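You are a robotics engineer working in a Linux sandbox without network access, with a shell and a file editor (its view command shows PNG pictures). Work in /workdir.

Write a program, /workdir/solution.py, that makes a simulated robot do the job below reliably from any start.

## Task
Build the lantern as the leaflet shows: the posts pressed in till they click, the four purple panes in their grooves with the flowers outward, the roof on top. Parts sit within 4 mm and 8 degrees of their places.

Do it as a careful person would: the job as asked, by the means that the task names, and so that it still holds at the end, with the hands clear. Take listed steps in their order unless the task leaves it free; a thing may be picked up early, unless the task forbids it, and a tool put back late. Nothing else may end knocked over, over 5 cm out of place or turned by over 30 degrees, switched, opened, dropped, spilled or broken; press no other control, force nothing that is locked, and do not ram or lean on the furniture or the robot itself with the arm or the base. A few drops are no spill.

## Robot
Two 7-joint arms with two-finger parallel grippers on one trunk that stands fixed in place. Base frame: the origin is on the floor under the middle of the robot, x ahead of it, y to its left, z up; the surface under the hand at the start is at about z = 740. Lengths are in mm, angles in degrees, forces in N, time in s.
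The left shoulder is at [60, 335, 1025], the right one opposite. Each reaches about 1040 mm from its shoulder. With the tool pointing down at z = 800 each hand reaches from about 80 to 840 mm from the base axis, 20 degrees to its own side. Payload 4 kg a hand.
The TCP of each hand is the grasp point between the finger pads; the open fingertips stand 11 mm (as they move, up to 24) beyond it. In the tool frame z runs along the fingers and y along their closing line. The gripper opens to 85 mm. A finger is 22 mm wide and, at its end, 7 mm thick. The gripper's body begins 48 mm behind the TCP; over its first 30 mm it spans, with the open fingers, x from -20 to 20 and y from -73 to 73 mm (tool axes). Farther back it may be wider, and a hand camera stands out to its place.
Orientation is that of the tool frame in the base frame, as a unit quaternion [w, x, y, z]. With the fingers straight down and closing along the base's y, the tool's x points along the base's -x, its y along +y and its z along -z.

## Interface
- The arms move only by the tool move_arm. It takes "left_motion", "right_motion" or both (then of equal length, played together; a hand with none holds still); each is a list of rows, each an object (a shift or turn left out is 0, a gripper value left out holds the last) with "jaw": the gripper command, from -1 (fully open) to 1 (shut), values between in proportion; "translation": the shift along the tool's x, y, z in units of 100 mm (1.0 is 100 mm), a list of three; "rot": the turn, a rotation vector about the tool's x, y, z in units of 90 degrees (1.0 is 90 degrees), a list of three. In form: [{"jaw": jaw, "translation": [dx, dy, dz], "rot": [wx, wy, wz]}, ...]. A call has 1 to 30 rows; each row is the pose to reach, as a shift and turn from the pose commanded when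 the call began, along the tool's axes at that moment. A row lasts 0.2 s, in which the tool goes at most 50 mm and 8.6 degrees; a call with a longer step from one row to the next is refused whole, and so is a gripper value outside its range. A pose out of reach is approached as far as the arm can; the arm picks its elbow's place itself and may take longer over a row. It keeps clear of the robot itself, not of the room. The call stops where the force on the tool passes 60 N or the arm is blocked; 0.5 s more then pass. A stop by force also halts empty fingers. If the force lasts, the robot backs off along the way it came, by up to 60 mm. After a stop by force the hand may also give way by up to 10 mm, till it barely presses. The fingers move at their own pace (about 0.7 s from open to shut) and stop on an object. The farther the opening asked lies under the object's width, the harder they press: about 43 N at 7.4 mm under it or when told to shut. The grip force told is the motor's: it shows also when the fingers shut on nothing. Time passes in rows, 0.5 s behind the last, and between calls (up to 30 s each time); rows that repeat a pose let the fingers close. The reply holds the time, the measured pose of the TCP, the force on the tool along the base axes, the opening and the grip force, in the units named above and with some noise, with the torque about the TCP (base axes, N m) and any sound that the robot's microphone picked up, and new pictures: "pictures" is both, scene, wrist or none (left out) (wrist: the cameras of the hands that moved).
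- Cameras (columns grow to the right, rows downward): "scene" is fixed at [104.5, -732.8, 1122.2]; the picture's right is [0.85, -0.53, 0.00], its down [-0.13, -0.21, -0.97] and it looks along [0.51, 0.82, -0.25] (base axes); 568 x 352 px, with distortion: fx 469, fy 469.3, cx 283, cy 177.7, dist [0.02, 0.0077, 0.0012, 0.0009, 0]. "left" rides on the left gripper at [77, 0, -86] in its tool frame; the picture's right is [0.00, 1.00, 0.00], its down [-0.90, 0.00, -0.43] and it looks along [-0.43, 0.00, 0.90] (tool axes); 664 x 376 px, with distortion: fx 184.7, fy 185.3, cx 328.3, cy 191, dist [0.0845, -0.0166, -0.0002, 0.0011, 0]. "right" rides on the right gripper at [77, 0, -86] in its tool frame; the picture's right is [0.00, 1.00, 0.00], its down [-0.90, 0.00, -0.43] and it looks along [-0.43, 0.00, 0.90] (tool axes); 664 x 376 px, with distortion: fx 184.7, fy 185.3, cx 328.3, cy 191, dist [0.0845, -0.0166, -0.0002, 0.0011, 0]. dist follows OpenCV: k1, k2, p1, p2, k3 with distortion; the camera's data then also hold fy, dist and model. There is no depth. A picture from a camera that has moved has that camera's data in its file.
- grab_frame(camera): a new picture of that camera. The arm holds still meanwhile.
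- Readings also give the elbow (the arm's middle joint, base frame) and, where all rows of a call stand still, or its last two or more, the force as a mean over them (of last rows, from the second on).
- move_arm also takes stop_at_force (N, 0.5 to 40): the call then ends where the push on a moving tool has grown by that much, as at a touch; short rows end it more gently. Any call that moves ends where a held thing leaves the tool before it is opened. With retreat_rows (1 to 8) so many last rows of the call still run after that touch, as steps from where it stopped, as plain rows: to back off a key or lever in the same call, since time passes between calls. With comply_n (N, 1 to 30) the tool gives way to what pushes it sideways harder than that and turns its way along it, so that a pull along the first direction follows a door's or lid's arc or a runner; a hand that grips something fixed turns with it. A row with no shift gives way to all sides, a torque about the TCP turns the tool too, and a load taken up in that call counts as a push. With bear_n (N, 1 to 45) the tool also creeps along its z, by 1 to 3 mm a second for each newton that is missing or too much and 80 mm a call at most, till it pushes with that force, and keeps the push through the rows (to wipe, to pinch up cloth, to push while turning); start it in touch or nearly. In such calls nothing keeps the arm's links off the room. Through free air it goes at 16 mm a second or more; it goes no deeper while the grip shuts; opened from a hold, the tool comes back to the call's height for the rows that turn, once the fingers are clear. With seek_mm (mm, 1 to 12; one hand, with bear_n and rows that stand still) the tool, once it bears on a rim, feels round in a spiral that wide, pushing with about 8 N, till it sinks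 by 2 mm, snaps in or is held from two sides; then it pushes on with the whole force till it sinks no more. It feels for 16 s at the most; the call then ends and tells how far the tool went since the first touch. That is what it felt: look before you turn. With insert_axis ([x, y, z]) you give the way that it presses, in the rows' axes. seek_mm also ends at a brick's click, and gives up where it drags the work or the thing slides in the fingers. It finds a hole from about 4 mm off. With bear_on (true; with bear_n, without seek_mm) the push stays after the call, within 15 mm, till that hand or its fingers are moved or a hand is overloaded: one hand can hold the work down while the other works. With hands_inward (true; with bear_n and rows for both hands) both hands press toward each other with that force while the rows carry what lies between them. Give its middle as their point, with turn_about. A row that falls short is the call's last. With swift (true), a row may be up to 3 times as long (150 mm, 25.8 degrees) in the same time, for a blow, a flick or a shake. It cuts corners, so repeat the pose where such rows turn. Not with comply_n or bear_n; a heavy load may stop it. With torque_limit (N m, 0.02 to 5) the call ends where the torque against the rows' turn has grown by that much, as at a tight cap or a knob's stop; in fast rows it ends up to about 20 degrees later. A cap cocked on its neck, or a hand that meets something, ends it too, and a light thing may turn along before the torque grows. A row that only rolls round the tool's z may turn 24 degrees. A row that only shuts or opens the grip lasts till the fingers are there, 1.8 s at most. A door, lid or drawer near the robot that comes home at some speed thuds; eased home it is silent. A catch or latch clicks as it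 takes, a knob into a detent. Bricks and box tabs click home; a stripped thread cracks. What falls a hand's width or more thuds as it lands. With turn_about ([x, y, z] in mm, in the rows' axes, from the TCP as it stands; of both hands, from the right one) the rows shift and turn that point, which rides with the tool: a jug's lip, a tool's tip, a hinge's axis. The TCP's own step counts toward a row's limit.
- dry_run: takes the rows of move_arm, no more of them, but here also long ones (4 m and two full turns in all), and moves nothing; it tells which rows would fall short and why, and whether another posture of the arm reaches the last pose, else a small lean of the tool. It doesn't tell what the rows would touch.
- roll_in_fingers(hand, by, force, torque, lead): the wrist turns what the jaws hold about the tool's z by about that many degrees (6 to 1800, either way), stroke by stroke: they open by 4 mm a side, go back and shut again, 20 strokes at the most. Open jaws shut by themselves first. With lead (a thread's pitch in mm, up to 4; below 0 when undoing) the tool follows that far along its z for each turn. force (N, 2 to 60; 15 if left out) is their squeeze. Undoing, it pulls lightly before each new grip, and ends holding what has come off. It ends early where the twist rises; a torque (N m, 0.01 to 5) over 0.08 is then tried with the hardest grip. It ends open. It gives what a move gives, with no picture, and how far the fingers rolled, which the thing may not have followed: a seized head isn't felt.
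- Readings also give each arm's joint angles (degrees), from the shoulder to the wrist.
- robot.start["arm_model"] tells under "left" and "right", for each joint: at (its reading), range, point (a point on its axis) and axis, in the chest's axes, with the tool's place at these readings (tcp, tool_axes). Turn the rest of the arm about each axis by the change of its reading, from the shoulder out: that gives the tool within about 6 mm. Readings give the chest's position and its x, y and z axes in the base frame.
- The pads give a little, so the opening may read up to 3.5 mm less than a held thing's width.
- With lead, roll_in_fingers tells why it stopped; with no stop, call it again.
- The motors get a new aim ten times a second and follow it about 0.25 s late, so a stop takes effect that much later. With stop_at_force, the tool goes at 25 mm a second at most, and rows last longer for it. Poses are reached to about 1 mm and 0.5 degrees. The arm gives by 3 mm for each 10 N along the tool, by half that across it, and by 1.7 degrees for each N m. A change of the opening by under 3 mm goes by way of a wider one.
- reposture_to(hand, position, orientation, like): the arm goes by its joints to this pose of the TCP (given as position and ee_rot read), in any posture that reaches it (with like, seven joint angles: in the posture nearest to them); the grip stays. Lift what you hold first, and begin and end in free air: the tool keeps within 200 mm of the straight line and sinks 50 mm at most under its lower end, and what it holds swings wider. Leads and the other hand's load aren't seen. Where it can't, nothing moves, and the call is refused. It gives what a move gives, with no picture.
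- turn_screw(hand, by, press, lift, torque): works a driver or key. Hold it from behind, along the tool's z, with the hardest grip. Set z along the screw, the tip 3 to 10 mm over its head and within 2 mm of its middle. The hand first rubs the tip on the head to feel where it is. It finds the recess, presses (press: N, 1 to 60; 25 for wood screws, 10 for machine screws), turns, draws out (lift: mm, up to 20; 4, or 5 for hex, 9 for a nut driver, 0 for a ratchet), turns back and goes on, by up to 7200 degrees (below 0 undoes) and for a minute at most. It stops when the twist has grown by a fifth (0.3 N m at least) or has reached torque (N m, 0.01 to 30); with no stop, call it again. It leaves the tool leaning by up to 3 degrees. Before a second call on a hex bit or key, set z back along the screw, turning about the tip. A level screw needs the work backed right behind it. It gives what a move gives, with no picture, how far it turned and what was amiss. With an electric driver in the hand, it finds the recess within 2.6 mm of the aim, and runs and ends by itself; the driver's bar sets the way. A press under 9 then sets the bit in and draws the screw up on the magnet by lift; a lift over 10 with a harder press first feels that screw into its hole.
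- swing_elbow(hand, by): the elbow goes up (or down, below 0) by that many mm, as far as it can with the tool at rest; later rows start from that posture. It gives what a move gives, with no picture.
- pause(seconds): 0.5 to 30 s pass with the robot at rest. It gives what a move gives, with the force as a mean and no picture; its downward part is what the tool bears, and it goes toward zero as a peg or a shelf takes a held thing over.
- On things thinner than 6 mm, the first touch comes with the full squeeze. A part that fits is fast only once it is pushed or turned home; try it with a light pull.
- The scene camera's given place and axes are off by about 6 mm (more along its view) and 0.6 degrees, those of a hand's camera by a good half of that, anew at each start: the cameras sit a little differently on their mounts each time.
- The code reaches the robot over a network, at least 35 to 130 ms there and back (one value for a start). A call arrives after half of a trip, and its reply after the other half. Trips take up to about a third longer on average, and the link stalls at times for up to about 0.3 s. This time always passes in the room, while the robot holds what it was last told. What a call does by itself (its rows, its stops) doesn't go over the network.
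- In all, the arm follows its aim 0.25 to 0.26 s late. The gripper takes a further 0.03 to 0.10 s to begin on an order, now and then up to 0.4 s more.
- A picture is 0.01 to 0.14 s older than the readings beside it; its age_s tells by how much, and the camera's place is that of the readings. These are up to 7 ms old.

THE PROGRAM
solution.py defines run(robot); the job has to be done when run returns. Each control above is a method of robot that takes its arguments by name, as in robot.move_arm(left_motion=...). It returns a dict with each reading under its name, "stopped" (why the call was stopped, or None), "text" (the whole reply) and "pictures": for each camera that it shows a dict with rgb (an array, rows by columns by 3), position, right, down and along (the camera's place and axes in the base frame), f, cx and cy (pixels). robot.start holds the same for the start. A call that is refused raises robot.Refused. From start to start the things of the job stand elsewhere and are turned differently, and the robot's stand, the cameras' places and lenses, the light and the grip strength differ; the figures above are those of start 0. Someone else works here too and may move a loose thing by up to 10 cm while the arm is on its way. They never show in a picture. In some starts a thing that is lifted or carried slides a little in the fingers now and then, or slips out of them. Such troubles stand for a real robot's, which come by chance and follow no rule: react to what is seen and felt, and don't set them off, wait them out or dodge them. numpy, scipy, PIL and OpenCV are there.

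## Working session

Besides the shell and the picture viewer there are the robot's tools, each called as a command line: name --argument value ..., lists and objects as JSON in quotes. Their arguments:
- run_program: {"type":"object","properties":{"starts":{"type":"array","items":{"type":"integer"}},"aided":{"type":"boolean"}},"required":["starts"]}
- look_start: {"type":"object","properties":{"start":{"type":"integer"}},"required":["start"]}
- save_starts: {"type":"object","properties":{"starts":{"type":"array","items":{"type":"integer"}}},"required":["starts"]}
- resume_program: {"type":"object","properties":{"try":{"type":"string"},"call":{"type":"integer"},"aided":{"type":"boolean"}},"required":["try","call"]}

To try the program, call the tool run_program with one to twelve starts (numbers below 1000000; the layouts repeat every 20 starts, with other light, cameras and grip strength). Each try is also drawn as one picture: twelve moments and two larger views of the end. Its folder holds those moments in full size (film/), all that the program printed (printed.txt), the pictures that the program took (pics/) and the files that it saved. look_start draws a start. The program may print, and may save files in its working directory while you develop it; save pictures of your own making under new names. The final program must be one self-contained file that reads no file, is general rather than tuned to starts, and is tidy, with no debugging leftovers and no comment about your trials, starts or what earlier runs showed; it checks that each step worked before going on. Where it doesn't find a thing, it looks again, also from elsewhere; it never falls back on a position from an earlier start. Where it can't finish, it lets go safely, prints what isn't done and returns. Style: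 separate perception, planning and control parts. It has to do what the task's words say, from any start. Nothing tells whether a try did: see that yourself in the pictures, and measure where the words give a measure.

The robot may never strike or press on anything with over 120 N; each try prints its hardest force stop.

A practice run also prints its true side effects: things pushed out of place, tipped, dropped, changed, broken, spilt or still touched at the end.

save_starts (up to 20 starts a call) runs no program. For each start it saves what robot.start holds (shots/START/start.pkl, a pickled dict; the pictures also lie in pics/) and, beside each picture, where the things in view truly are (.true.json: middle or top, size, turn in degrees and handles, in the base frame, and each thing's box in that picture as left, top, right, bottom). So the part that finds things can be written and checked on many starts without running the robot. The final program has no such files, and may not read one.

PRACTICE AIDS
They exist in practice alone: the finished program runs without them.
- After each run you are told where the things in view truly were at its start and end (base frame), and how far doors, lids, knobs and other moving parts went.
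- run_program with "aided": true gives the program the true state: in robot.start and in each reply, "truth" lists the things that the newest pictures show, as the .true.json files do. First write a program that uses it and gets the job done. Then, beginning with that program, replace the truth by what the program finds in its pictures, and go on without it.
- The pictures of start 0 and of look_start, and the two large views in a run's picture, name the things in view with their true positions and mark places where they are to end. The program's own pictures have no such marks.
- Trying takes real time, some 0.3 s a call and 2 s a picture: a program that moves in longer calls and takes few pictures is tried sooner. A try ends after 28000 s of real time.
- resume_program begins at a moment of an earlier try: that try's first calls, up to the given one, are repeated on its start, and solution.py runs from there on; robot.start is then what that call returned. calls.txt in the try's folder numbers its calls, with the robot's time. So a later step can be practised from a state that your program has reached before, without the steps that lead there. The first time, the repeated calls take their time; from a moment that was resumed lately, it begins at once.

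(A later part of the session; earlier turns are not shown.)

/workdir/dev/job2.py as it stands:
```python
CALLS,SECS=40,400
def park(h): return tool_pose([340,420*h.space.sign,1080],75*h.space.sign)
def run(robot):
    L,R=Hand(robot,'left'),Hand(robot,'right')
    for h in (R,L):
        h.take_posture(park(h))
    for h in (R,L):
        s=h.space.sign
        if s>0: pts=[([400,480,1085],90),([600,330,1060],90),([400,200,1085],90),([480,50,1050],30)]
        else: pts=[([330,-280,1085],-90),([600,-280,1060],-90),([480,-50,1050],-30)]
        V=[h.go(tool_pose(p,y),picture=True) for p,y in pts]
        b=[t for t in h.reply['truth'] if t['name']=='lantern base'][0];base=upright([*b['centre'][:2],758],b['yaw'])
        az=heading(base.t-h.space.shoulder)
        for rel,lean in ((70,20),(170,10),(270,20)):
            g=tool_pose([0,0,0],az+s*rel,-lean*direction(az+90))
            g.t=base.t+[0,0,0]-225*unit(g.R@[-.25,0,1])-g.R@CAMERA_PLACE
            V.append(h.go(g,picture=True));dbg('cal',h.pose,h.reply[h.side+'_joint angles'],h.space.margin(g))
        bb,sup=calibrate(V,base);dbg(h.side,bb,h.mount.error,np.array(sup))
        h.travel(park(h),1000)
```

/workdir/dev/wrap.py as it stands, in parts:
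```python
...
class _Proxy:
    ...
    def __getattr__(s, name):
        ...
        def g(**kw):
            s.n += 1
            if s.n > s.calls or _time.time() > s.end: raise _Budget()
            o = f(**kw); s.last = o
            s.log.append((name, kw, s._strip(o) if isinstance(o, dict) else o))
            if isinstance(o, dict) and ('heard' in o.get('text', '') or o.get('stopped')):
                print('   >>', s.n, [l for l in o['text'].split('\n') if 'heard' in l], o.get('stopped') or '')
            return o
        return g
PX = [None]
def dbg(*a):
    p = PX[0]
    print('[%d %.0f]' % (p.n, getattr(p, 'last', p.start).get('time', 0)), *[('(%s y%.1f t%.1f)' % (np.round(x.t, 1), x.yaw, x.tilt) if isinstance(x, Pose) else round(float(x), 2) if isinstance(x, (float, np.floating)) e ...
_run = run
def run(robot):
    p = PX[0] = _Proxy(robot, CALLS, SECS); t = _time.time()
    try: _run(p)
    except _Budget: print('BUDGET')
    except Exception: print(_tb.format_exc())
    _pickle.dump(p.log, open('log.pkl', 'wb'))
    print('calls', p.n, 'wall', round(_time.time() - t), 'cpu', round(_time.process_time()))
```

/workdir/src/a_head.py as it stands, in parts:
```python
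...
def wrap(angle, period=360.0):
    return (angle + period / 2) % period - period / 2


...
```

run_program --starts '[20,21,22,23,24,25,26,27,28,29,30,31]' --aided true

```text
start 20: the program ran to its end; ended at 58 s after 19 calls; force stops 0; side effects: none; picture: runs/008_start20/film.png
truly, at the start (base frame, mm): lantern base middle [542.0, 14.0, 751.0], turned -49.0 degrees; battery candle middle [382.0, 110.0, 760.0], turned -68.0 degrees; amber shade middle [611.0, 491.0, 778.0], turned 146.0 degrees; purple pane middle [434.0, -230.0, 812.0], turned -98.0 degrees; purple pane middle [500.0, -269.0, 812.0], turned -98.0 degrees; purple pane middle [573.0, -248.0, 812.0], turned -98.0 degrees; purple pane middle [638.0, -287.0, 812.0], turned -98.0 degrees; lantern roof middle [643.0, 267.0, 771.0], turned -5.0 degrees; grooved post middle [414.0, 372.0, 821.0], turned -97.0 degrees; grooved post middle [405.0, 297.0, 821.0], turned -97.0 degrees; grooved post middle [488.0, 363.0, 821.0], turned -97.0 degrees; grooved post middle [480.0, 288.0, 821.0], turned -97.0 degrees; pane board middle [542.0, -297.0, 754.0], turned -98.0 degrees; post board middle [536.0, 377.0, 750.0], turned -97.0 degrees
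truly, at the end (base frame, mm): lantern base middle [542.0, 14.0, 751.0], turned -49.0 degrees; battery candle middle [382.0, 110.0, 760.0], turned -68.0 degrees; amber shade middle [611.0, 491.0, 778.0], turned 146.0 degrees; purple pane middle [434.0, -230.0, 812.0], turned -98.0 degrees; purple pane middle [500.0, -269.0, 812.0], turned -98.0 degrees; purple pane middle [573.0, -248.0, 812.0], turned -98.0 degrees; purple pane middle [638.0, -287.0, 812.0], turned -98.0 degrees; lantern roof middle [643.0, 267.0, 771.0], turned -5.0 degrees; grooved post middle [414.0, 372.0, 821.0], turned -97.0 degrees; grooved post middle [405.0, 297.0, 821.0], turned -97.0 degrees; grooved post middle [488.0, 363.0, 821.0], turned -97.0 degrees; grooved post middle [480.0, 288.0, 821.0], turned -97.0 degrees; post board middle [536.0, 377.0, 750.0], turned -97.0 degrees; pane board middle [542.0, -297.0, 754.0], turned -98.0 degrees
[6 16] cal ([524.7 -23.1 882.6] y144.3 t159.9) [14.9, 34.3, -26.9, 100.5, 29.6, 30.8, 87.2] 226.86
[7 19] cal ([507.6 -15.8 884.7] y45.8 t170.0) [33.2, 34.4, -2.7, 91.1, 2.2, 44.5, 8.9] 200.13
[8 23] cal ([492.5   6.5 883.1] y-54.1 t160.1) [53.4, 31.2, 22.3, 103.2, -23.8, 29.4, -71.2] 219.29
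[8 23] right ([542.3  14.1 758. ] y-48.8 t0.0) [ 2.71 -1.48  2.38 -0.09  0.31 -0.04] [0.94 1.   0.87 0.9  0.89 0.91]
[15 42] cal ([522.7  54.5 883.1] y-142.7 t160.3) [16.8, 31.1, -18.7, 103.7, 18.6, 28.0, 97.4] 209.57
[16 46] cal ([505.   40.7 885.7] y-43.6 t169.7) [37.3, 32.3, 7.1, 95.0, -6.4, 42.8, 16.1] 217.44
[17 50] cal ([492.2  20.  881.8] y56.3 t159.8) [58.3, 31.0, 31.9, 106.9, -33.4, 29.4, -62.4] 202.01
[17 50] left ([542.2  14.5 758. ] y-48.9 t0.0) [ 1.06  0.71 -0.24 -0.21 -0.15 -0.01] [0.   0.5  0.95 0.89 0.87 0.92 0.8 ]
calls 19 wall 45 cpu 2

start 21: the program ran to its end; ended at 57 s after 19 calls; force stops 0; side effects: none; picture: runs/008_start21/film.png
truly, at the start (base frame, mm): lantern base middle [364.0, 18.0, 751.0], turned -66.0 degrees; battery candle middle [365.0, 437.0, 768.0], turned -61.0 degrees; amber shade middle [461.0, 449.0, 778.0], turned 25.0 degrees; purple pane middle [328.0, -217.0, 812.0], turned -98.0 degrees; purple pane middle [393.0, -257.0, 812.0], turned -98.0 degrees; purple pane middle [467.0, -237.0, 812.0], turned -98.0 degrees; purple pane middle [531.0, -277.0, 812.0], turned -98.0 degrees; lantern roof middle [532.0, 261.0, 771.0], turned -100.0 degrees; grooved post middle [339.0, 360.0, 821.0], turned -95.0 degrees; grooved post middle [333.0, 286.0, 821.0], turned -95.0 degrees; grooved post middle [414.0, 354.0, 821.0], turned -95.0 degrees; grooved post middle [408.0, 279.0, 821.0], turned -95.0 degrees; pane board middle [435.0, -286.0, 754.0], turned -98.0 degrees; post board middle [460.0, 370.0, 750.0], turned -95.0 degrees; lantern leaflet middle [795.0, 24.0, 873.0], turned -77.0 degrees
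truly, at the end (base frame, mm): lantern base middle [364.0, 18.0, 751.0], turned -66.0 degrees; battery candle middle [365.0, 437.0, 768.0], turned -61.0 degrees; amber shade middle [461.0, 449.0, 778.0], turned 25.0 degrees; purple pane middle [328.0, -217.0, 812.0], turned -98.0 degrees; purple pane middle [393.0, -257.0, 812.0], turned -98.0 degrees; purple pane middle [467.0, -237.0, 812.0], turned -98.0 degrees; purple pane middle [531.0, -277.0, 812.0], turned -98.0 degrees; lantern roof middle [532.0, 261.0, 771.0], turned -100.0 degrees; grooved post middle [339.0, 360.0, 821.0], turned -95.0 degrees; grooved post middle [333.0, 286.0, 821.0], turned -95.0 degrees; grooved post middle [414.0, 354.0, 821.0], turned -95.0 degrees; grooved post middle [408.0, 279.0, 821.0], turned -95.0 degrees; post board middle [460.0, 370.0, 750.0], turned -95.0 degrees; pane board middle [435.0, -286.0, 754.0], turned -98.0 degrees
[6 16] cal ([354.2 -22.1 887.3] y158.0 t160.0) [19.4, 21.0, -32.0, 123.6, 29.5, 20.6, 85.2] 106.15
[7 20] cal ([336.9 -18.2 881.3] y58.9 t169.8) [43.6, 21.2, -6.1, 116.5, 4.6, 32.3, 5.9] 152.55
[8 24] cal ([317.2  -2.5 882.6] y-41.0 t160.0) [68.8, 17.5, 20.0, 127.1, -18.0, 17.1, -75.4] 98.64
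[8 24] right ([364.2  17.8 758. ] y-66.0 t0.0) [-1.41 -2.02 -0.78  0.2   0.02  0.25] [1.   1.   0.52 0.96 0.94 0.83]
[15 43] cal ([353.5  56.5 884.8] y-155.0 t160.3) [25.6, 16.8, -19.1, 127.9, 14.5, 17.0, 99.9] 82.12
[16 46] cal ([336.5  54.  884. ] y-56.2 t169.9) [52.2, 17.8, 9.6, 121.1, -6.7, 31.4, 18.1] 128.25
[17 50] cal ([317.7  36.2 882.7] y43.5 t159.6) [75.4, 15.5, 31.4, 132.0, -29.5, 16.1, -62.8] 74.65
[17 50] left ([364.3  18.3 758. ] y-66.2 t0.0) [-0.46 -0.49 -2.58 -0.05 -0.32  0.06] [0.   0.   0.35 0.72 0.93 0.98 0.92]
calls 19 wall 44 cpu 2

start 22: the program ran to its end; ended at 57 s after 19 calls; force stops 0; side effects: none; picture: runs/008_start22/film.png
truly, at the start (base frame, mm): lantern base middle [603.0, -23.0, 751.0], turned 33.0 degrees; battery candle middle [650.0, 141.0, 760.0], turned -113.0 degrees; amber shade middle [670.0, 242.0, 778.0], turned -21.0 degrees; purple pane middle [475.0, -331.0, 812.0], turned -83.0 degrees; purple pane middle [548.0, -352.0, 812.0], turned -83.0 degrees; purple pane middle [614.0, -314.0, 812.0], turned -83.0 degrees; purple pane middle [687.0, -336.0, 812.0], turned -83.0 degrees; lantern roof middle [715.0, 408.0, 771.0], turned -85.0 degrees; grooved post middle [484.0, 313.0, 821.0], turned -94.0 degrees; grooved post middle [479.0, 238.0, 821.0], turned -94.0 degrees; grooved post middle [559.0, 309.0, 821.0], turned -94.0 degrees; grooved post middle [554.0, 234.0, 821.0], turned -94.0 degrees; pane board middle [596.0, -369.0, 754.0], turned -83.0 degrees; post board middle [605.0, 326.0, 750.0], turned -94.0 degrees
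truly, at the end (base frame, mm): lantern base middle [603.0, -23.0, 751.0], turned 33.0 degrees; battery candle middle [650.0, 141.0, 760.0], turned -113.0 degrees; amber shade middle [670.0, 242.0, 778.0], turned -21.0 degrees; purple pane middle [475.0, -331.0, 812.0], turned -83.0 degrees; purple pane middle [548.0, -352.0, 812.0], turned -83.0 degrees; purple pane middle [614.0, -314.0, 812.0], turned -83.0 degrees; purple pane middle [687.0, -336.0, 812.0], turned -83.0 degrees; lantern roof middle [715.0, 408.0, 771.0], turned -85.0 degrees; grooved post middle [484.0, 313.0, 821.0], turned -94.0 degrees; grooved post middle [479.0, 238.0, 821.0], turned -94.0 degrees; grooved post middle [559.0, 309.0, 821.0], turned -94.0 degrees; grooved post middle [554.0, 234.0, 821.0], turned -94.0 degrees; pane board middle [596.0, -369.0, 754.0], turned -83.0 degrees; post board middle [605.0, 326.0, 750.0], turned -94.0 degrees
[6 15] cal ([583.9 -61.  885.5] y138.8 t160.0) [9.4, 37.6, -27.0, 93.4, 28.2, 34.7, 90.5] 217.31
[7 19] cal ([565.1 -46.6 883.7] y39.7 t170.0) [27.8, 38.2, -2.1, 84.1, 1.5, 47.8, 9.3] 170.28
[8 23] cal ([552.3 -26.4 881.5] y-60.2 t160.1) [46.6, 34.6, 22.6, 97.1, -24.4, 32.4, -71.4] 224.88
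[8 23] right ([603.1 -22.8 758. ] y33.2 t0.0) [-0.01 -0.15 -8.59 -0.25  0.   -0.1 ] [1.   1.   0.91 0.92 0.96 0.95]
[15 41] cal ([585.2  15.  886.7] y-142.6 t160.0) [20.9, 38.0, -15.2, 88.6, 15.0, 35.0, 101.3] 197.05
[16 45] cal ([567.7   4.4 882.3] y-43.7 t169.9) [39.1, 41.0, 11.7, 79.1, -10.3, 50.8, 18.4] 150.0
[17 49] cal ([552.4 -16.3 882.7] y56.6 t160.0) [57.3, 39.2, 35.4, 92.6, -36.4, 38.2, -62.8] 204.61
[17 49] left ([603.  -22.6 758. ] y33.2 t0.0) [ 0.63 -1.82  5.36  0.    0.31 -0.27] [0.   0.   1.   1.   0.91 1.   0.91]
calls 19 wall 47 cpu 2

start 23: the program ran to its end; ended at 59 s after 19 calls; force stops 0; side effects: none; picture: runs/008_start23/film.png
truly, at the start (base frame, mm): lantern base middle [581.0, 117.0, 751.0], turned 48.0 degrees; battery candle middle [487.0, 281.0, 760.0], turned 29.0 degrees; amber shade middle [526.0, 673.0, 770.0], turned -167.0 degrees; purple pane middle [507.0, -129.0, 812.0], turned -100.0 degrees; purple pane middle [571.0, -171.0, 812.0], turned -100.0 degrees; purple pane middle [645.0, -154.0, 812.0], turned -100.0 degrees; purple pane middle [709.0, -196.0, 812.0], turned -100.0 degrees; lantern roof middle [734.0, 497.0, 771.0], turned 152.0 degrees; grooved post middle [470.0, 440.0, 821.0], turned -90.0 degrees; grooved post middle [470.0, 365.0, 821.0], turned -90.0 degrees; grooved post middle [545.0, 440.0, 821.0], turned -90.0 degrees; grooved post middle [545.0, 365.0, 821.0], turned -90.0 degrees; pane board middle [612.0, -201.0, 754.0], turned -100.0 degrees; post board middle [590.0, 460.0, 750.0], turned -90.0 degrees
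truly, at the end (base frame, mm): lantern base middle [581.0, 117.0, 751.0], turned 48.0 degrees; battery candle middle [487.0, 281.0, 760.0], turned 29.0 degrees; amber shade middle [526.0, 673.0, 770.0], turned -167.0 degrees; purple pane middle [507.0, -129.0, 812.0], turned -100.0 degrees; purple pane middle [571.0, -171.0, 812.0], turned -100.0 degrees; purple pane middle [645.0, -154.0, 812.0], turned -100.0 degrees; purple pane middle [709.0, -196.0, 812.0], turned -100.0 degrees; lantern roof middle [734.0, 497.0, 771.0], turned 152.0 degrees; grooved post middle [470.0, 440.0, 821.0], turned -90.0 degrees; grooved post middle [470.0, 365.0, 821.0], turned -90.0 degrees; grooved post middle [545.0, 440.0, 821.0], turned -90.0 degrees; grooved post middle [545.0, 365.0, 821.0], turned -90.0 degrees; post board middle [590.0, 460.0, 750.0], turned -90.0 degrees
[6 15] cal ([565.1  74.7 882.3] y149.9 t160.1) [24.3, 43.9, -24.7, 80.6, 25.6, 40.4, 94.2] 158.97
[7 19] cal ([550.5  85.2 884.5] y51.4 t169.9) [39.7, 45.8, -0.9, 68.3, 0.9, 55.7, 10.5] 111.9
[8 23] cal ([532.4 104.  882.1] y-49.4 t159.9) [56.9, 41.7, 24.3, 83.6, -25.2, 39.3, -73.2] 166.53
[8 23] right ([580.7 116.4 758. ] y48.6 t0.0) [-0.39  1.04  0.05 -0.38  0.19 -0.05] [0.   0.   0.98 0.94 0.92 0.96]
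[15 43] cal ([553.1 150.4 885.2] y-131.9 t160.0) [5.5, 29.4, -19.2, 106.4, 19.0, 26.7, 96.5] 198.92
[16 46] cal ([542.6 137.4 883.8] y-32.4 t169.9) [27.6, 31.3, 9.0, 97.4, -7.6, 41.6, 17.2] 228.09
[17 50] cal ([530.5 114.4 881.8] y67.5 t160.0) [48.4, 29.8, 33.2, 109.5, -35.3, 28.8, -60.2] 191.36
[17 50] left ([580.7 116.8 758. ] y48.6 t0.0) [-0.67 -1.34 -7.33  0.28  0.06 -0.48] [0.   0.35 1.   1.   0.93 0.95 0.89]
calls 19 wall 47 cpu 2

start 24: the program ran to its end; ended at 61 s after 19 calls; force stops 0; side effects: none; picture: runs/008_start24/film.png
truly, at the start (base frame, mm): lantern base middle [515.0, -31.0, 751.0], turned -101.0 degrees; battery candle middle [545.0, 453.0, 760.0], turned 22.0 degrees; amber shade middle [625.0, 123.0, 778.0], turned 49.0 degrees; purple pane middle [496.0, -255.0, 812.0], turned -105.0 degrees; purple pane middle [556.0, -302.0, 812.0], turned -105.0 degrees; purple pane middle [632.0, -290.0, 812.0], turned -105.0 degrees; purple pane middle [692.0, -337.0, 812.0], turned -105.0 degrees; lantern roof middle [707.0, 312.0, 771.0], turned 179.0 degrees; grooved post middle [467.0, 228.0, 821.0], turned -93.0 degrees; grooved post middle [463.0, 153.0, 821.0], turned -93.0 degrees; grooved post middle [541.0, 224.0, 821.0], turned -93.0 degrees; grooved post middle [537.0, 149.0, 821.0], turned -93.0 degrees; post board middle [588.0, 241.0, 750.0], turned -93.0 degrees; pane board middle [595.0, -335.0, 754.0], turned -105.0 degrees
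truly, at the end (base frame, mm): lantern base middle [515.0, -31.0, 751.0], turned -101.0 degrees; battery candle middle [545.0, 453.0, 760.0], turned 22.0 degrees; amber shade middle [625.0, 123.0, 778.0], turned 49.0 degrees; purple pane middle [496.0, -255.0, 812.0], turned -105.0 degrees; purple pane middle [556.0, -302.0, 812.0], turned -105.0 degrees; purple pane middle [632.0, -290.0, 812.0], turned -105.0 degrees; purple pane middle [692.0, -337.0, 812.0], turned -105.0 degrees; lantern roof middle [707.0, 312.0, 771.0], turned 179.0 degrees; grooved post middle [467.0, 228.0, 821.0], turned -93.0 degrees; grooved post middle [463.0, 153.0, 821.0], turned -93.0 degrees; grooved post middle [541.0, 224.0, 821.0], turned -93.0 degrees; grooved post middle [537.0, 149.0, 821.0], turned -93.0 degrees; pane board middle [595.0, -335.0, 754.0], turned -105.0 degrees; post board middle [588.0, 241.0, 750.0], turned -93.0 degrees
[6 18] cal ([494.6 -71.4 885.4] y142.5 t160.2) [7.8, 29.7, -30.8, 109.5, 31.8, 27.6, 84.7] 172.11
[7 22] cal ([479.5 -56.3 883.2] y43.2 t169.9) [29.1, 29.7, -5.5, 100.7, 4.3, 39.7, 6.4] 218.94
[8 26] cal ([466.3 -37.8 882. ] y-56.5 t159.9) [51.3, 26.2, 20.6, 112.5, -21.4, 24.0, -72.6] 164.55
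[8 26] right ([515.2 -31.5 758. ] y-100.6 t0.0) [ 0.07  0.27 -1.1  -0.13 -0.01 -0.35] [0.99 0.83 0.93 0.95 1.   0.97]
[15 45] cal ([501.4   7.5 886.4] y-147.8 t159.6) [24.3, 30.9, -15.7, 102.7, 15.2, 27.6, 100.4] 214.25
[16 49] cal ([482.4   0.3 883.7] y-49.3 t170.2) [44.4, 33.3, 10.3, 93.8, -8.7, 43.8, 18.6] 212.78
[17 53] cal ([464.9 -18.6 882.2] y51.2 t160.1) [64.6, 31.6, 34.3, 106.4, -36.7, 30.9, -59.4] 206.69
[17 53] left ([515.2 -31.2 758. ] y-100.6 t0.0) [-1.35  0.73 -7.15 -0.05 -0.18  0.07] [0.   0.   0.85 0.99 0.97 0.98 0.87]
calls 19 wall 46 cpu 2

start 25: the program ran to its end; ended at 69 s after 19 calls; force stops 0; side effects: none; picture: runs/008_start25/film.png
truly, at the start (base frame, mm): lantern base middle [518.0, -73.0, 751.0], turned 25.0 degrees; battery candle middle [681.0, 411.0, 768.0], turned -70.0 degrees; amber shade middle [448.0, 367.0, 778.0], turned 136.0 degrees; purple pane middle [486.0, -325.0, 812.0], turned -85.0 degrees; purple pane middle [558.0, -349.0, 812.0], turned -85.0 degrees; purple pane middle [625.0, -312.0, 812.0], turned -85.0 degrees; purple pane middle [698.0, -336.0, 812.0], turned -85.0 degrees; lantern roof middle [665.0, 290.0, 771.0], turned -90.0 degrees; grooved post middle [470.0, 290.0, 821.0], turned -90.0 degrees; grooved post middle [470.0, 215.0, 821.0], turned -90.0 degrees; grooved post middle [545.0, 290.0, 821.0], turned -90.0 degrees; grooved post middle [545.0, 215.0, 821.0], turned -90.0 degrees; pane board middle [606.0, -367.0, 754.0], turned -85.0 degrees; post board middle [590.0, 310.0, 750.0], turned -90.0 degrees; lantern leaflet middle [921.0, 12.0, 873.0], turned -95.0 degrees
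truly, at the end (base frame, mm): lantern base middle [518.0, -73.0, 751.0], turned 25.0 degrees; battery candle middle [681.0, 411.0, 768.0], turned -70.0 degrees; amber shade middle [448.0, 367.0, 778.0], turned 136.0 degrees; purple pane middle [486.0, -325.0, 812.0], turned -85.0 degrees; purple pane middle [558.0, -349.0, 812.0], turned -85.0 degrees; purple pane middle [625.0, -312.0, 812.0], turned -85.0 degrees; purple pane middle [698.0, -336.0, 812.0], turned -85.0 degrees; lantern roof middle [665.0, 290.0, 771.0], turned -90.0 degrees; grooved post middle [470.0, 290.0, 821.0], turned -90.0 degrees; grooved post middle [470.0, 215.0, 821.0], turned -90.0 degrees; grooved post middle [545.0, 290.0, 821.0], turned -90.0 degrees; grooved post middle [545.0, 215.0, 821.0], turned -90.0 degrees; pane board middle [606.0, -367.0, 754.0], turned -85.0 degrees; post board middle [590.0, 310.0, 750.0], turned -90.0 degrees
[6 26] cal ([ 496.8 -110.3  887.5] y138.6 t160.2) [1.9, 28.1, -32.8, 112.4, 33.6, 27.0, 82.8] 159.26
[7 30] cal ([480.7 -99.5 882.2] y40.0 t169.6) [22.6, 27.6, -8.0, 105.1, 5.7, 37.3, 6.3] 206.04
[8 33] cal ([468.3 -75.4 883.2] y-60.0 t160.1) [46.4, 24.0, 18.7, 115.6, -19.5, 22.7, -73.7] 151.71
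[8 33] right ([517.8 -72.9 758. ] y24.9 t0.0) [ 0.67 -0.83  3.04 -0.22 -0.48 -0.52] [0.95 0.93 0.8  0.96 0.9  0.94]
[15 53] cal ([503.  -33.4 886.4] y-150.6 t160.2) [28.3, 33.9, -15.9, 96.7, 16.3, 31.4, 99.1] 232.02
[16 57] cal ([488.1 -38.4 883.7] y-52.0 t169.7) [46.7, 36.3, 10.3, 88.1, -9.4, 46.1, 18.9] 185.01
[17 61] cal ([469.5 -59.3 881.1] y48.1 t160.2) [66.6, 35.2, 34.6, 100.3, -36.5, 34.0, -60.7] 234.42
[17 61] left ([517.9 -72.6 758. ] y24.7 t0.0) [-0.8   1.96 -3.15 -0.33 -0.18  0.29] [0.   0.   0.92 0.96 0.9  0.94 0.89]
calls 19 wall 48 cpu 2

start 26: the program ran to its end; ended at 58 s after 19 calls; force stops 0; side effects: none; picture: runs/008_start26/film.png
truly, at the start (base frame, mm): lantern base middle [425.0, 7.0, 751.0], turned -145.0 degrees; battery candle middle [462.0, 487.0, 768.0], turned -98.0 degrees; amber shade middle [372.0, 555.0, 770.0], turned -67.0 degrees; purple pane middle [352.0, -231.0, 812.0], turned -91.0 degrees; purple pane middle [422.0, -262.0, 812.0], turned -91.0 degrees; purple pane middle [492.0, -234.0, 812.0], turned -91.0 degrees; purple pane middle [562.0, -265.0, 812.0], turned -91.0 degrees; lantern roof middle [525.0, 239.0, 771.0], turned -66.0 degrees; grooved post middle [314.0, 339.0, 821.0], turned -90.0 degrees; grooved post middle [314.0, 264.0, 821.0], turned -90.0 degrees; grooved post middle [389.0, 338.0, 821.0], turned -90.0 degrees; grooved post middle [389.0, 263.0, 821.0], turned -90.0 degrees; pane board middle [467.0, -286.0, 754.0], turned -91.0 degrees; post board middle [434.0, 358.0, 750.0], turned -90.0 degrees
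truly, at the end (base frame, mm): lantern base middle [425.0, 7.0, 751.0], turned -145.0 degrees; battery candle middle [462.0, 487.0, 768.0], turned -98.0 degrees; amber shade middle [372.0, 555.0, 770.0], turned -67.0 degrees; purple pane middle [352.0, -231.0, 812.0], turned -91.0 degrees; purple pane middle [422.0, -262.0, 812.0], turned -91.0 degrees; purple pane middle [492.0, -234.0, 812.0], turned -91.0 degrees; purple pane middle [562.0, -265.0, 812.0], turned -91.0 degrees; lantern roof middle [525.0, 239.0, 771.0], turned -66.0 degrees; grooved post middle [314.0, 339.0, 821.0], turned -90.0 degrees; grooved post middle [314.0, 264.0, 821.0], turned -90.0 degrees; grooved post middle [389.0, 338.0, 821.0], turned -90.0 degrees; grooved post middle [389.0, 263.0, 821.0], turned -90.0 degrees; post board middle [434.0, 358.0, 750.0], turned -90.0 degrees; pane board middle [467.0, -286.0, 754.0], turned -91.0 degrees
[6 16] cal ([410.2 -33.7 887.8] y151.7 t160.3) [7.7, 27.3, -42.2, 117.4, 42.2, 27.3, 73.7] 137.74
[7 20] cal ([394.8 -25.3 883.4] y53.0 t170.3) [29.0, 25.9, -17.9, 109.1, 13.4, 36.9, -1.8] 184.39
[8 24] cal ([377.   -7.1 882.1] y-47.1 t159.7) [54.9, 20.7, 11.2, 121.0, -10.0, 18.5, -83.3] 130.2
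[8 24] right ([424.7   6.  758. ] y-144.5 t0.0) [ 1.93  2.    1.31  0.32  0.29 -0.01] [1.   1.   0.72 0.94 0.99 0.87]
[15 42] cal ([412.9  48.  884.2] y-150.8 t160.0) [8.6, 25.7, -38.0, 119.4, 39.4, 24.0, 76.8] 127.92
[16 46] cal ([391.   39.7 884. ] y-52.2 t169.9) [30.2, 24.0, -14.3, 111.7, 10.2, 35.2, 1.3] 174.51
[17 50] cal ([377.   19.3 882. ] y48.1 t160.3) [55.7, 20.2, 13.8, 122.0, -13.0, 18.9, -80.1] 120.39
[17 50] left ([424.7   6.6 758. ] y-144.6 t0.0) [-1.33 -2.16 -5.88  0.17  0.19  0.05] [0.   1.   0.65 0.93 0.91 0.98 0.95]
calls 19 wall 45 cpu 2

start 27: the program ran to its end; ended at 59 s after 19 calls; force stops 0; side effects: none; picture: runs/008_start27/film.png
truly, at the start (base frame, mm): lantern base middle [471.0, 69.0, 751.0], turned 162.0 degrees; battery candle middle [479.0, 530.0, 760.0], turned -148.0 degrees; amber shade middle [533.0, 213.0, 775.0], turned -161.0 degrees; purple pane middle [414.0, -180.0, 812.0], turned -89.0 degrees; purple pane middle [484.0, -208.0, 812.0], turned -89.0 degrees; purple pane middle [554.0, -177.0, 812.0], turned -89.0 degrees; purple pane middle [624.0, -205.0, 812.0], turned -89.0 degrees; lantern roof middle [630.0, 411.0, 771.0], turned 69.0 degrees; grooved post middle [370.0, 340.0, 821.0], turned -90.0 degrees; grooved post middle [370.0, 265.0, 821.0], turned -90.0 degrees; grooved post middle [445.0, 340.0, 821.0], turned -90.0 degrees; grooved post middle [445.0, 265.0, 821.0], turned -90.0 degrees; pane board middle [530.0, -229.0, 754.0], turned -89.0 degrees; post board middle [490.0, 360.0, 750.0], turned -90.0 degrees; lantern leaflet middle [811.0, -7.0, 873.0], turned -89.0 degrees
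truly, at the end (base frame, mm): lantern base middle [471.0, 69.0, 751.0], turned 162.0 degrees; battery candle middle [479.0, 530.0, 760.0], turned -148.0 degrees; amber shade middle [533.0, 213.0, 775.0], turned -161.0 degrees; purple pane middle [414.0, -180.0, 812.0], turned -89.0 degrees; purple pane middle [484.0, -208.0, 812.0], turned -89.0 degrees; purple pane middle [554.0, -177.0, 812.0], turned -89.0 degrees; purple pane middle [624.0, -205.0, 812.0], turned -89.0 degrees; lantern roof middle [630.0, 411.0, 771.0], turned 69.0 degrees; grooved post middle [370.0, 340.0, 821.0], turned -90.0 degrees; grooved post middle [370.0, 265.0, 821.0], turned -90.0 degrees; grooved post middle [445.0, 340.0, 821.0], turned -90.0 degrees; grooved post middle [445.0, 265.0, 821.0], turned -90.0 degrees; post board middle [490.0, 360.0, 750.0], turned -90.0 degrees; pane board middle [530.0, -229.0, 754.0], turned -89.0 degrees
[6 16] cal ([458.9  27.2 884.2] y153.5 t160.2) [21.3, 32.4, -28.7, 104.1, 30.4, 29.8, 86.6] 208.43
[7 20] cal ([441.5  34.2 884.8] y54.6 t169.8) [40.6, 32.2, -4.2, 95.5, 3.1, 42.1, 8.4] 218.62
[8 23] cal ([423.1  54.3 882. ] y-45.7 t160.2) [62.4, 29.3, 21.7, 106.8, -22.4, 27.3, -72.5] 200.87
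[8 23] right ([470.9  69.  758. ] y162.5 t0.0) [-1.99  0.44 -2.45 -0.04  0.77 -0.55] [0.   0.   0.8  0.87 0.98 0.9 ]
[15 42] cal ([450.2 108.3 884.1] y-141.9 t160.0) [0.1, 25.2, -37.3, 119.8, 38.6, 23.7, 77.6] 128.37
[16 46] cal ([435.3  96.3 884.4] y-42.5 t169.9) [21.8, 24.1, -13.2, 111.4, 9.6, 35.4, 1.6] 174.96
[17 50] cal ([421.6  74.3 882.2] y57.2 t160.2) [46.9, 20.0, 14.3, 122.3, -13.8, 18.9, -79.2] 120.84
[17 50] left ([470.9  69.4 758. ] y162.2 t0.0) [-2.09 -1.47  8.71  0.04  0.02 -0.11] [0.   0.99 0.83 0.86 0.94 0.96 0.77]
calls 19 wall 46 cpu 2

start 28: the program ran to its end; ended at 58 s after 19 calls; force stops 0; side effects: none; picture: runs/008_start28/film.png
truly, at the start (base frame, mm): lantern base middle [615.0, 2.0, 751.0], turned -76.0 degrees; battery candle middle [387.0, 140.0, 760.0], turned -135.0 degrees; amber shade middle [563.0, 175.0, 770.0], turned 16.0 degrees; purple pane middle [449.0, -218.0, 812.0], turned -85.0 degrees; purple pane middle [521.0, -242.0, 812.0], turned -85.0 degrees; purple pane middle [588.0, -206.0, 812.0], turned -85.0 degrees; purple pane middle [660.0, -229.0, 812.0], turned -85.0 degrees; lantern roof middle [682.0, 375.0, 771.0], turned 77.0 degrees; grooved post middle [458.0, 354.0, 821.0], turned -89.0 degrees; grooved post middle [459.0, 279.0, 821.0], turned -89.0 degrees; grooved post middle [533.0, 355.0, 821.0], turned -89.0 degrees; grooved post middle [534.0, 280.0, 821.0], turned -89.0 degrees; pane board middle [568.0, -260.0, 754.0], turned -85.0 degrees; post board middle [578.0, 375.0, 750.0], turned -89.0 degrees
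truly, at the end (base frame, mm): lantern base middle [615.0, 2.0, 751.0], turned -76.0 degrees; battery candle middle [387.0, 140.0, 760.0], turned -135.0 degrees; amber shade middle [563.0, 175.0, 770.0], turned 16.0 degrees; purple pane middle [449.0, -218.0, 812.0], turned -85.0 degrees; purple pane middle [521.0, -242.0, 812.0], turned -85.0 degrees; purple pane middle [588.0, -206.0, 812.0], turned -85.0 degrees; purple pane middle [660.0, -229.0, 812.0], turned -85.0 degrees; lantern roof middle [682.0, 375.0, 771.0], turned 77.0 degrees; grooved post middle [458.0, 354.0, 821.0], turned -89.0 degrees; grooved post middle [459.0, 279.0, 821.0], turned -89.0 degrees; grooved post middle [533.0, 355.0, 821.0], turned -89.0 degrees; grooved post middle [534.0, 280.0, 821.0], turned -89.0 degrees; post board middle [578.0, 375.0, 750.0], turned -89.0 degrees; pane board middle [568.0, -260.0, 754.0], turned -85.0 degrees
[6 15] cal ([593.5 -36.5 882.8] y140.0 t160.3) [10.5, 40.6, -29.3, 89.1, 30.7, 37.4, 88.9] 195.4
[7 18] cal ([578.7 -24.4 884.9] y41.3 t169.9) [27.5, 40.8, -4.9, 78.8, 4.1, 50.3, 7.8] 148.35
[8 22] cal ([564.9  -2.  881.9] y-58.9 t160.1) [46.1, 36.9, 20.4, 92.1, -21.2, 34.3, -74.9] 202.96
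[8 22] right ([614.3   1.5 758. ] y-75.7 t0.0) [ 4.17 -1.64 -1.36 -0.48  0.15 -0.01] [1.   1.   1.   0.99 0.89 0.88]
[15 42] cal ([591.2  41.4 885.5] y-140.0 t160.3) [18.0, 37.4, -15.8, 90.1, 15.6, 34.5, 100.8] 199.96
[16 46] cal ([579.7  27.7 883.1] y-41.1 t169.9) [35.8, 40.7, 10.7, 79.5, -10.2, 50.6, 18.5] 152.91
[17 50] cal ([565.2   5.8 882.6] y59.0 t159.9) [54.4, 38.8, 34.6, 93.1, -36.2, 37.6, -62.7] 207.52
[17 50] left ([614.3   1.8 758. ] y-75.7 t0.0) [ 0.08  2.06  6.74 -0.04  0.1  -0.07] [0.   0.   1.   0.99 0.98 0.86 0.93]
calls 19 wall 43 cpu 2

start 29: the program ran to its end; ended at 59 s after 19 calls; force stops 0; side effects: none; picture: runs/008_start29/film.png
truly, at the start (base frame, mm): lantern base middle [431.0, 86.0, 751.0], turned 123.0 degrees; battery candle middle [327.0, 570.0, 760.0], turned -106.0 degrees; amber shade middle [261.0, 114.0, 770.0], turned -107.0 degrees; purple pane middle [337.0, -160.0, 812.0], turned -83.0 degrees; purple pane middle [410.0, -181.0, 812.0], turned -83.0 degrees; purple pane middle [476.0, -143.0, 812.0], turned -83.0 degrees; purple pane middle [549.0, -164.0, 812.0], turned -83.0 degrees; lantern roof middle [609.0, 372.0, 770.0], turned -172.0 degrees; grooved post middle [320.0, 340.0, 821.0], turned -90.0 degrees; grooved post middle [320.0, 265.0, 821.0], turned -90.0 degrees; grooved post middle [395.0, 340.0, 821.0], turned -90.0 degrees; grooved post middle [395.0, 265.0, 821.0], turned -90.0 degrees; pane board middle [458.0, -198.0, 754.0], turned -83.0 degrees; post board middle [440.0, 360.0, 750.0], turned -90.0 degrees; lantern leaflet middle [766.0, 28.0, 873.0], turned -93.0 degrees
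truly, at the end (base frame, mm): lantern base middle [431.0, 86.0, 751.0], turned 123.0 degrees; battery candle middle [327.0, 570.0, 760.0], turned -106.0 degrees; amber shade middle [261.0, 114.0, 770.0], turned -107.0 degrees; purple pane middle [337.0, -160.0, 812.0], turned -83.0 degrees; purple pane middle [410.0, -181.0, 812.0], turned -83.0 degrees; purple pane middle [476.0, -143.0, 812.0], turned -83.0 degrees; purple pane middle [549.0, -164.0, 812.0], turned -83.0 degrees; lantern roof middle [609.0, 372.0, 770.0], turned -172.0 degrees; grooved post middle [320.0, 340.0, 821.0], turned -90.0 degrees; grooved post middle [320.0, 265.0, 821.0], turned -90.0 degrees; grooved post middle [395.0, 340.0, 821.0], turned -90.0 degrees; grooved post middle [395.0, 265.0, 821.0], turned -90.0 degrees; post board middle [440.0, 360.0, 750.0], turned -90.0 degrees; pane board middle [458.0, -198.0, 754.0], turned -83.0 degrees
[6 16] cal ([422.5  43.6 886.3] y157.8 t160.1) [26.4, 30.1, -26.2, 106.9, 26.5, 27.8, 90.2] 194.13
[7 20] cal ([404.2  49.4 883.6] y58.6 t169.7) [48.4, 30.5, 1.0, 98.8, -0.8, 40.5, 11.5] 232.96
[8 23] cal ([384.7  67.8 882.5] y-41.9 t160.1) [69.3, 28.0, 25.3, 109.9, -27.1, 26.6, -68.1] 186.57
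[8 23] right ([431.   85.5 758. ] y123.0 t0.0) [-0.89  3.55 -4.38 -0.09  0.05 -0.5 ] [0.   0.   0.75 0.94 0.9  0.82]
[15 43] cal ([410.2 123.4 886.3] y-142.5 t160.0) [-4.6, 21.3, -42.1, 126.7, 40.0, 21.3, 75.1] 89.7
[16 46] cal ([396.9 114.4 883. ] y-43.8 t169.9) [18.4, 20.2, -17.6, 118.9, 11.6, 32.2, -0.2] 135.93
[17 50] cal ([381.4  92.8 882.1] y56.1 t159.7) [46.9, 15.4, 11.7, 130.0, -8.7, 14.8, -84.2] 82.22
[17 50] left ([430.8  85.9 758. ] y122.8 t0.0) [-1.96 -3.56  3.56 -0.12  0.33 -0.06] [0.   0.87 0.83 0.88 0.89 0.91 0.94]
calls 19 wall 46 cpu 2

start 30: the program ran to its end; ended at 59 s after 19 calls; force stops 0; side effects: none; picture: runs/008_start30/film.png
truly, at the start (base frame, mm): lantern base middle [635.0, 72.0, 751.0], turned -148.0 degrees; battery candle middle [457.0, 496.0, 768.0], turned -90.0 degrees; amber shade middle [602.0, 242.0, 778.0], turned 114.0 degrees; purple pane middle [505.0, -273.0, 812.0], turned -93.0 degrees; purple pane middle [573.0, -306.0, 812.0], turned -93.0 degrees; purple pane middle [644.0, -280.0, 812.0], turned -93.0 degrees; purple pane middle [713.0, -313.0, 812.0], turned -93.0 degrees; lantern roof middle [719.0, 418.0, 771.0], turned 53.0 degrees; grooved post middle [463.0, 376.0, 821.0], turned -101.0 degrees; grooved post middle [449.0, 302.0, 821.0], turned -101.0 degrees; grooved post middle [537.0, 361.0, 821.0], turned -101.0 degrees; grooved post middle [522.0, 288.0, 821.0], turned -101.0 degrees; pane board middle [617.0, -331.0, 754.0], turned -93.0 degrees; post board middle [585.0, 372.0, 750.0], turned -101.0 degrees
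truly, at the end (base frame, mm): lantern base middle [635.0, 72.0, 751.0], turned -148.0 degrees; battery candle middle [457.0, 496.0, 768.0], turned -90.0 degrees; amber shade middle [602.0, 242.0, 778.0], turned 114.0 degrees; purple pane middle [505.0, -273.0, 812.0], turned -93.0 degrees; purple pane middle [573.0, -306.0, 812.0], turned -93.0 degrees; purple pane middle [644.0, -280.0, 812.0], turned -93.0 degrees; purple pane middle [713.0, -313.0, 812.0], turned -93.0 degrees; lantern roof middle [719.0, 418.0, 771.0], turned 53.0 degrees; grooved post middle [463.0, 376.0, 821.0], turned -101.0 degrees; grooved post middle [449.0, 302.0, 821.0], turned -101.0 degrees; grooved post middle [537.0, 361.0, 821.0], turned -101.0 degrees; post board middle [585.0, 372.0, 750.0], turned -101.0 degrees; pane board middle [617.0, -331.0, 754.0], turned -93.0 degrees
[6 15] cal ([616.3  34.  885.6] y144.2 t160.0) [20.5, 45.3, -23.3, 76.4, 24.5, 42.5, 95.4] 143.16
[7 19] cal ([601.2  42.6 884. ] y45.4 t169.9) [34.8, 47.7, 1.1, 64.5, -1.4, 57.6, 11.7] 96.08
[8 23] cal ([585.2  64.1 882.2] y-54.6 t160.1) [50.0, 43.3, 23.7, 79.9, -25.3, 41.3, -73.3] 150.71
[8 23] right ([634.7  72.3 758. ] y-148.0 t0.0) [ 4.23  0.95 -8.76 -0.51  0.13  0.25] [0.   0.   1.   0.96 0.84 0.91]
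[15 43] cal ([608.8 106.9 884.8] y-133.8 t160.0) [13.2, 35.7, -12.9, 93.3, 12.7, 32.2, 103.0] 213.62
[16 47] cal ([596.8  93.7 884.5] y-34.6 t169.9) [31.9, 39.0, 14.4, 83.0, -12.8, 49.4, 20.7] 166.58
[17 51] cal ([584.9  71.  881.4] y65.4 t160.1) [50.2, 38.1, 37.7, 96.2, -39.5, 37.4, -59.4] 221.18
[17 51] left ([634.9  72.6 758. ] y-147.9 t0.0) [-1.73  1.99  4.15 -0.16  0.11 -0.31] [0.   0.73 1.   1.   0.98 0.86 0.98]
calls 19 wall 45 cpu 2

start 31: the program ran to its end; ended at 58 s after 19 calls; force stops 0; side effects: none; picture: runs/008_start31/film.png
truly, at the start (base frame, mm): lantern base middle [559.0, 46.0, 751.0], turned -148.0 degrees; battery candle middle [558.0, 535.0, 768.0], turned -133.0 degrees; amber shade middle [463.0, 222.0, 770.0], turned -22.0 degrees; purple pane middle [495.0, -200.0, 812.0], turned -98.0 degrees; purple pane middle [560.0, -240.0, 812.0], turned -98.0 degrees; purple pane middle [634.0, -220.0, 812.0], turned -98.0 degrees; purple pane middle [699.0, -259.0, 812.0], turned -98.0 degrees; lantern roof middle [681.0, 346.0, 771.0], turned -53.0 degrees; grooved post middle [470.0, 390.0, 821.0], turned -90.0 degrees; grooved post middle [470.0, 315.0, 821.0], turned -90.0 degrees; grooved post middle [545.0, 390.0, 821.0], turned -90.0 degrees; grooved post middle [545.0, 315.0, 821.0], turned -90.0 degrees; pane board middle [602.0, -268.0, 754.0], turned -98.0 degrees; post board middle [590.0, 410.0, 750.0], turned -90.0 degrees
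truly, at the end (base frame, mm): lantern base middle [559.0, 46.0, 751.0], turned -148.0 degrees; battery candle middle [558.0, 535.0, 768.0], turned -133.0 degrees; amber shade middle [463.0, 222.0, 770.0], turned -22.0 degrees; purple pane middle [495.0, -200.0, 812.0], turned -98.0 degrees; purple pane middle [560.0, -240.0, 812.0], turned -98.0 degrees; purple pane middle [634.0, -220.0, 812.0], turned -98.0 degrees; purple pane middle [699.0, -259.0, 812.0], turned -98.0 degrees; lantern roof middle [681.0, 346.0, 771.0], turned -53.0 degrees; grooved post middle [470.0, 390.0, 821.0], turned -90.0 degrees; grooved post middle [470.0, 315.0, 821.0], turned -90.0 degrees; grooved post middle [545.0, 390.0, 821.0], turned -90.0 degrees; grooved post middle [545.0, 315.0, 821.0], turned -90.0 degrees; post board middle [590.0, 410.0, 750.0], turned -90.0 degrees
[6 15] cal ([542.2   5.7 887.6] y145.9 t160.0) [15.3, 37.9, -29.9, 93.6, 31.1, 35.5, 87.6] 216.17
[7 19] cal ([524.4  17.7 880.8] y47.5 t170.0) [33.6, 38.6, -5.1, 84.0, 4.5, 47.6, 7.3] 169.14
[8 23] cal ([510.5  35.9 882.4] y-52.7 t159.9) [52.3, 34.3, 19.9, 96.9, -21.6, 31.7, -73.7] 223.73
[8 23] right ([559.1  45.5 758. ] y-148.5 t0.0) [ 2.26 -2.7   9.   -0.17  0.04  0.09] [0.   0.   0.94 0.94 0.99 0.89]
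[15 42] cal ([537.   83.6 882.9] y-139.0 t160.1) [16.1, 30.3, -14.5, 104.2, 13.4, 27.0, 101.8] 208.45
[16 46] cal ([521.5  71.9 884.5] y-40.3 t169.9) [37.2, 32.4, 12.3, 95.4, -10.0, 43.0, 19.5] 218.61
[17 50] cal ([508.6  48.6 882. ] y60.0 t159.8) [57.1, 31.4, 35.8, 107.5, -38.4, 30.6, -58.0] 200.88
[17 50] left ([558.8  45.8 758. ] y-148.4 t0.0) [-3.16  4.86  8.66  0.27  0.41 -0.25] [0.   0.7  0.99 0.99 0.9  0.9  0.96]
calls 19 wall 44 cpu 2
```

```bash
cd /workdir; python3 - <<'E'
s=open('dev/wrap.py').read()
s=s.replace("""                print('   >>', s.n, [l for l in o['text'].split('\\n') if 'heard' in l], o.get('stopped') or '')""",
"""                dbg('  >>', *[l for l in o['text'].split('\\n') if 'heard' in l], (o.get('stopped') or '').replace('the force on the tool changed by as much as was asked', 'TOUCH').split(';')[0])""")
s=s.replace("for x in a])\n","for x in a], file=_F, flush=True)\n").replace("PX = [None]\n","PX = [None]; _F = open('dbg.txt', 'w')\n")
s=s.replace("    print('calls', p.n, 'wall', round(_time.time() - t), 'cpu', round(_time.process_time()))","    dbg('calls', p.n, 'wall', round(_time.time() - t), 'cpu', round(_time.process_time()))")
open('dev/wrap.py','w').write(s)
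E
cat src/a_head.py src/b_see.py src/d_plan.py src/e_ctl.py dev/job2.py dev/wrap.py > solution.py
```

```text
(no output)
```

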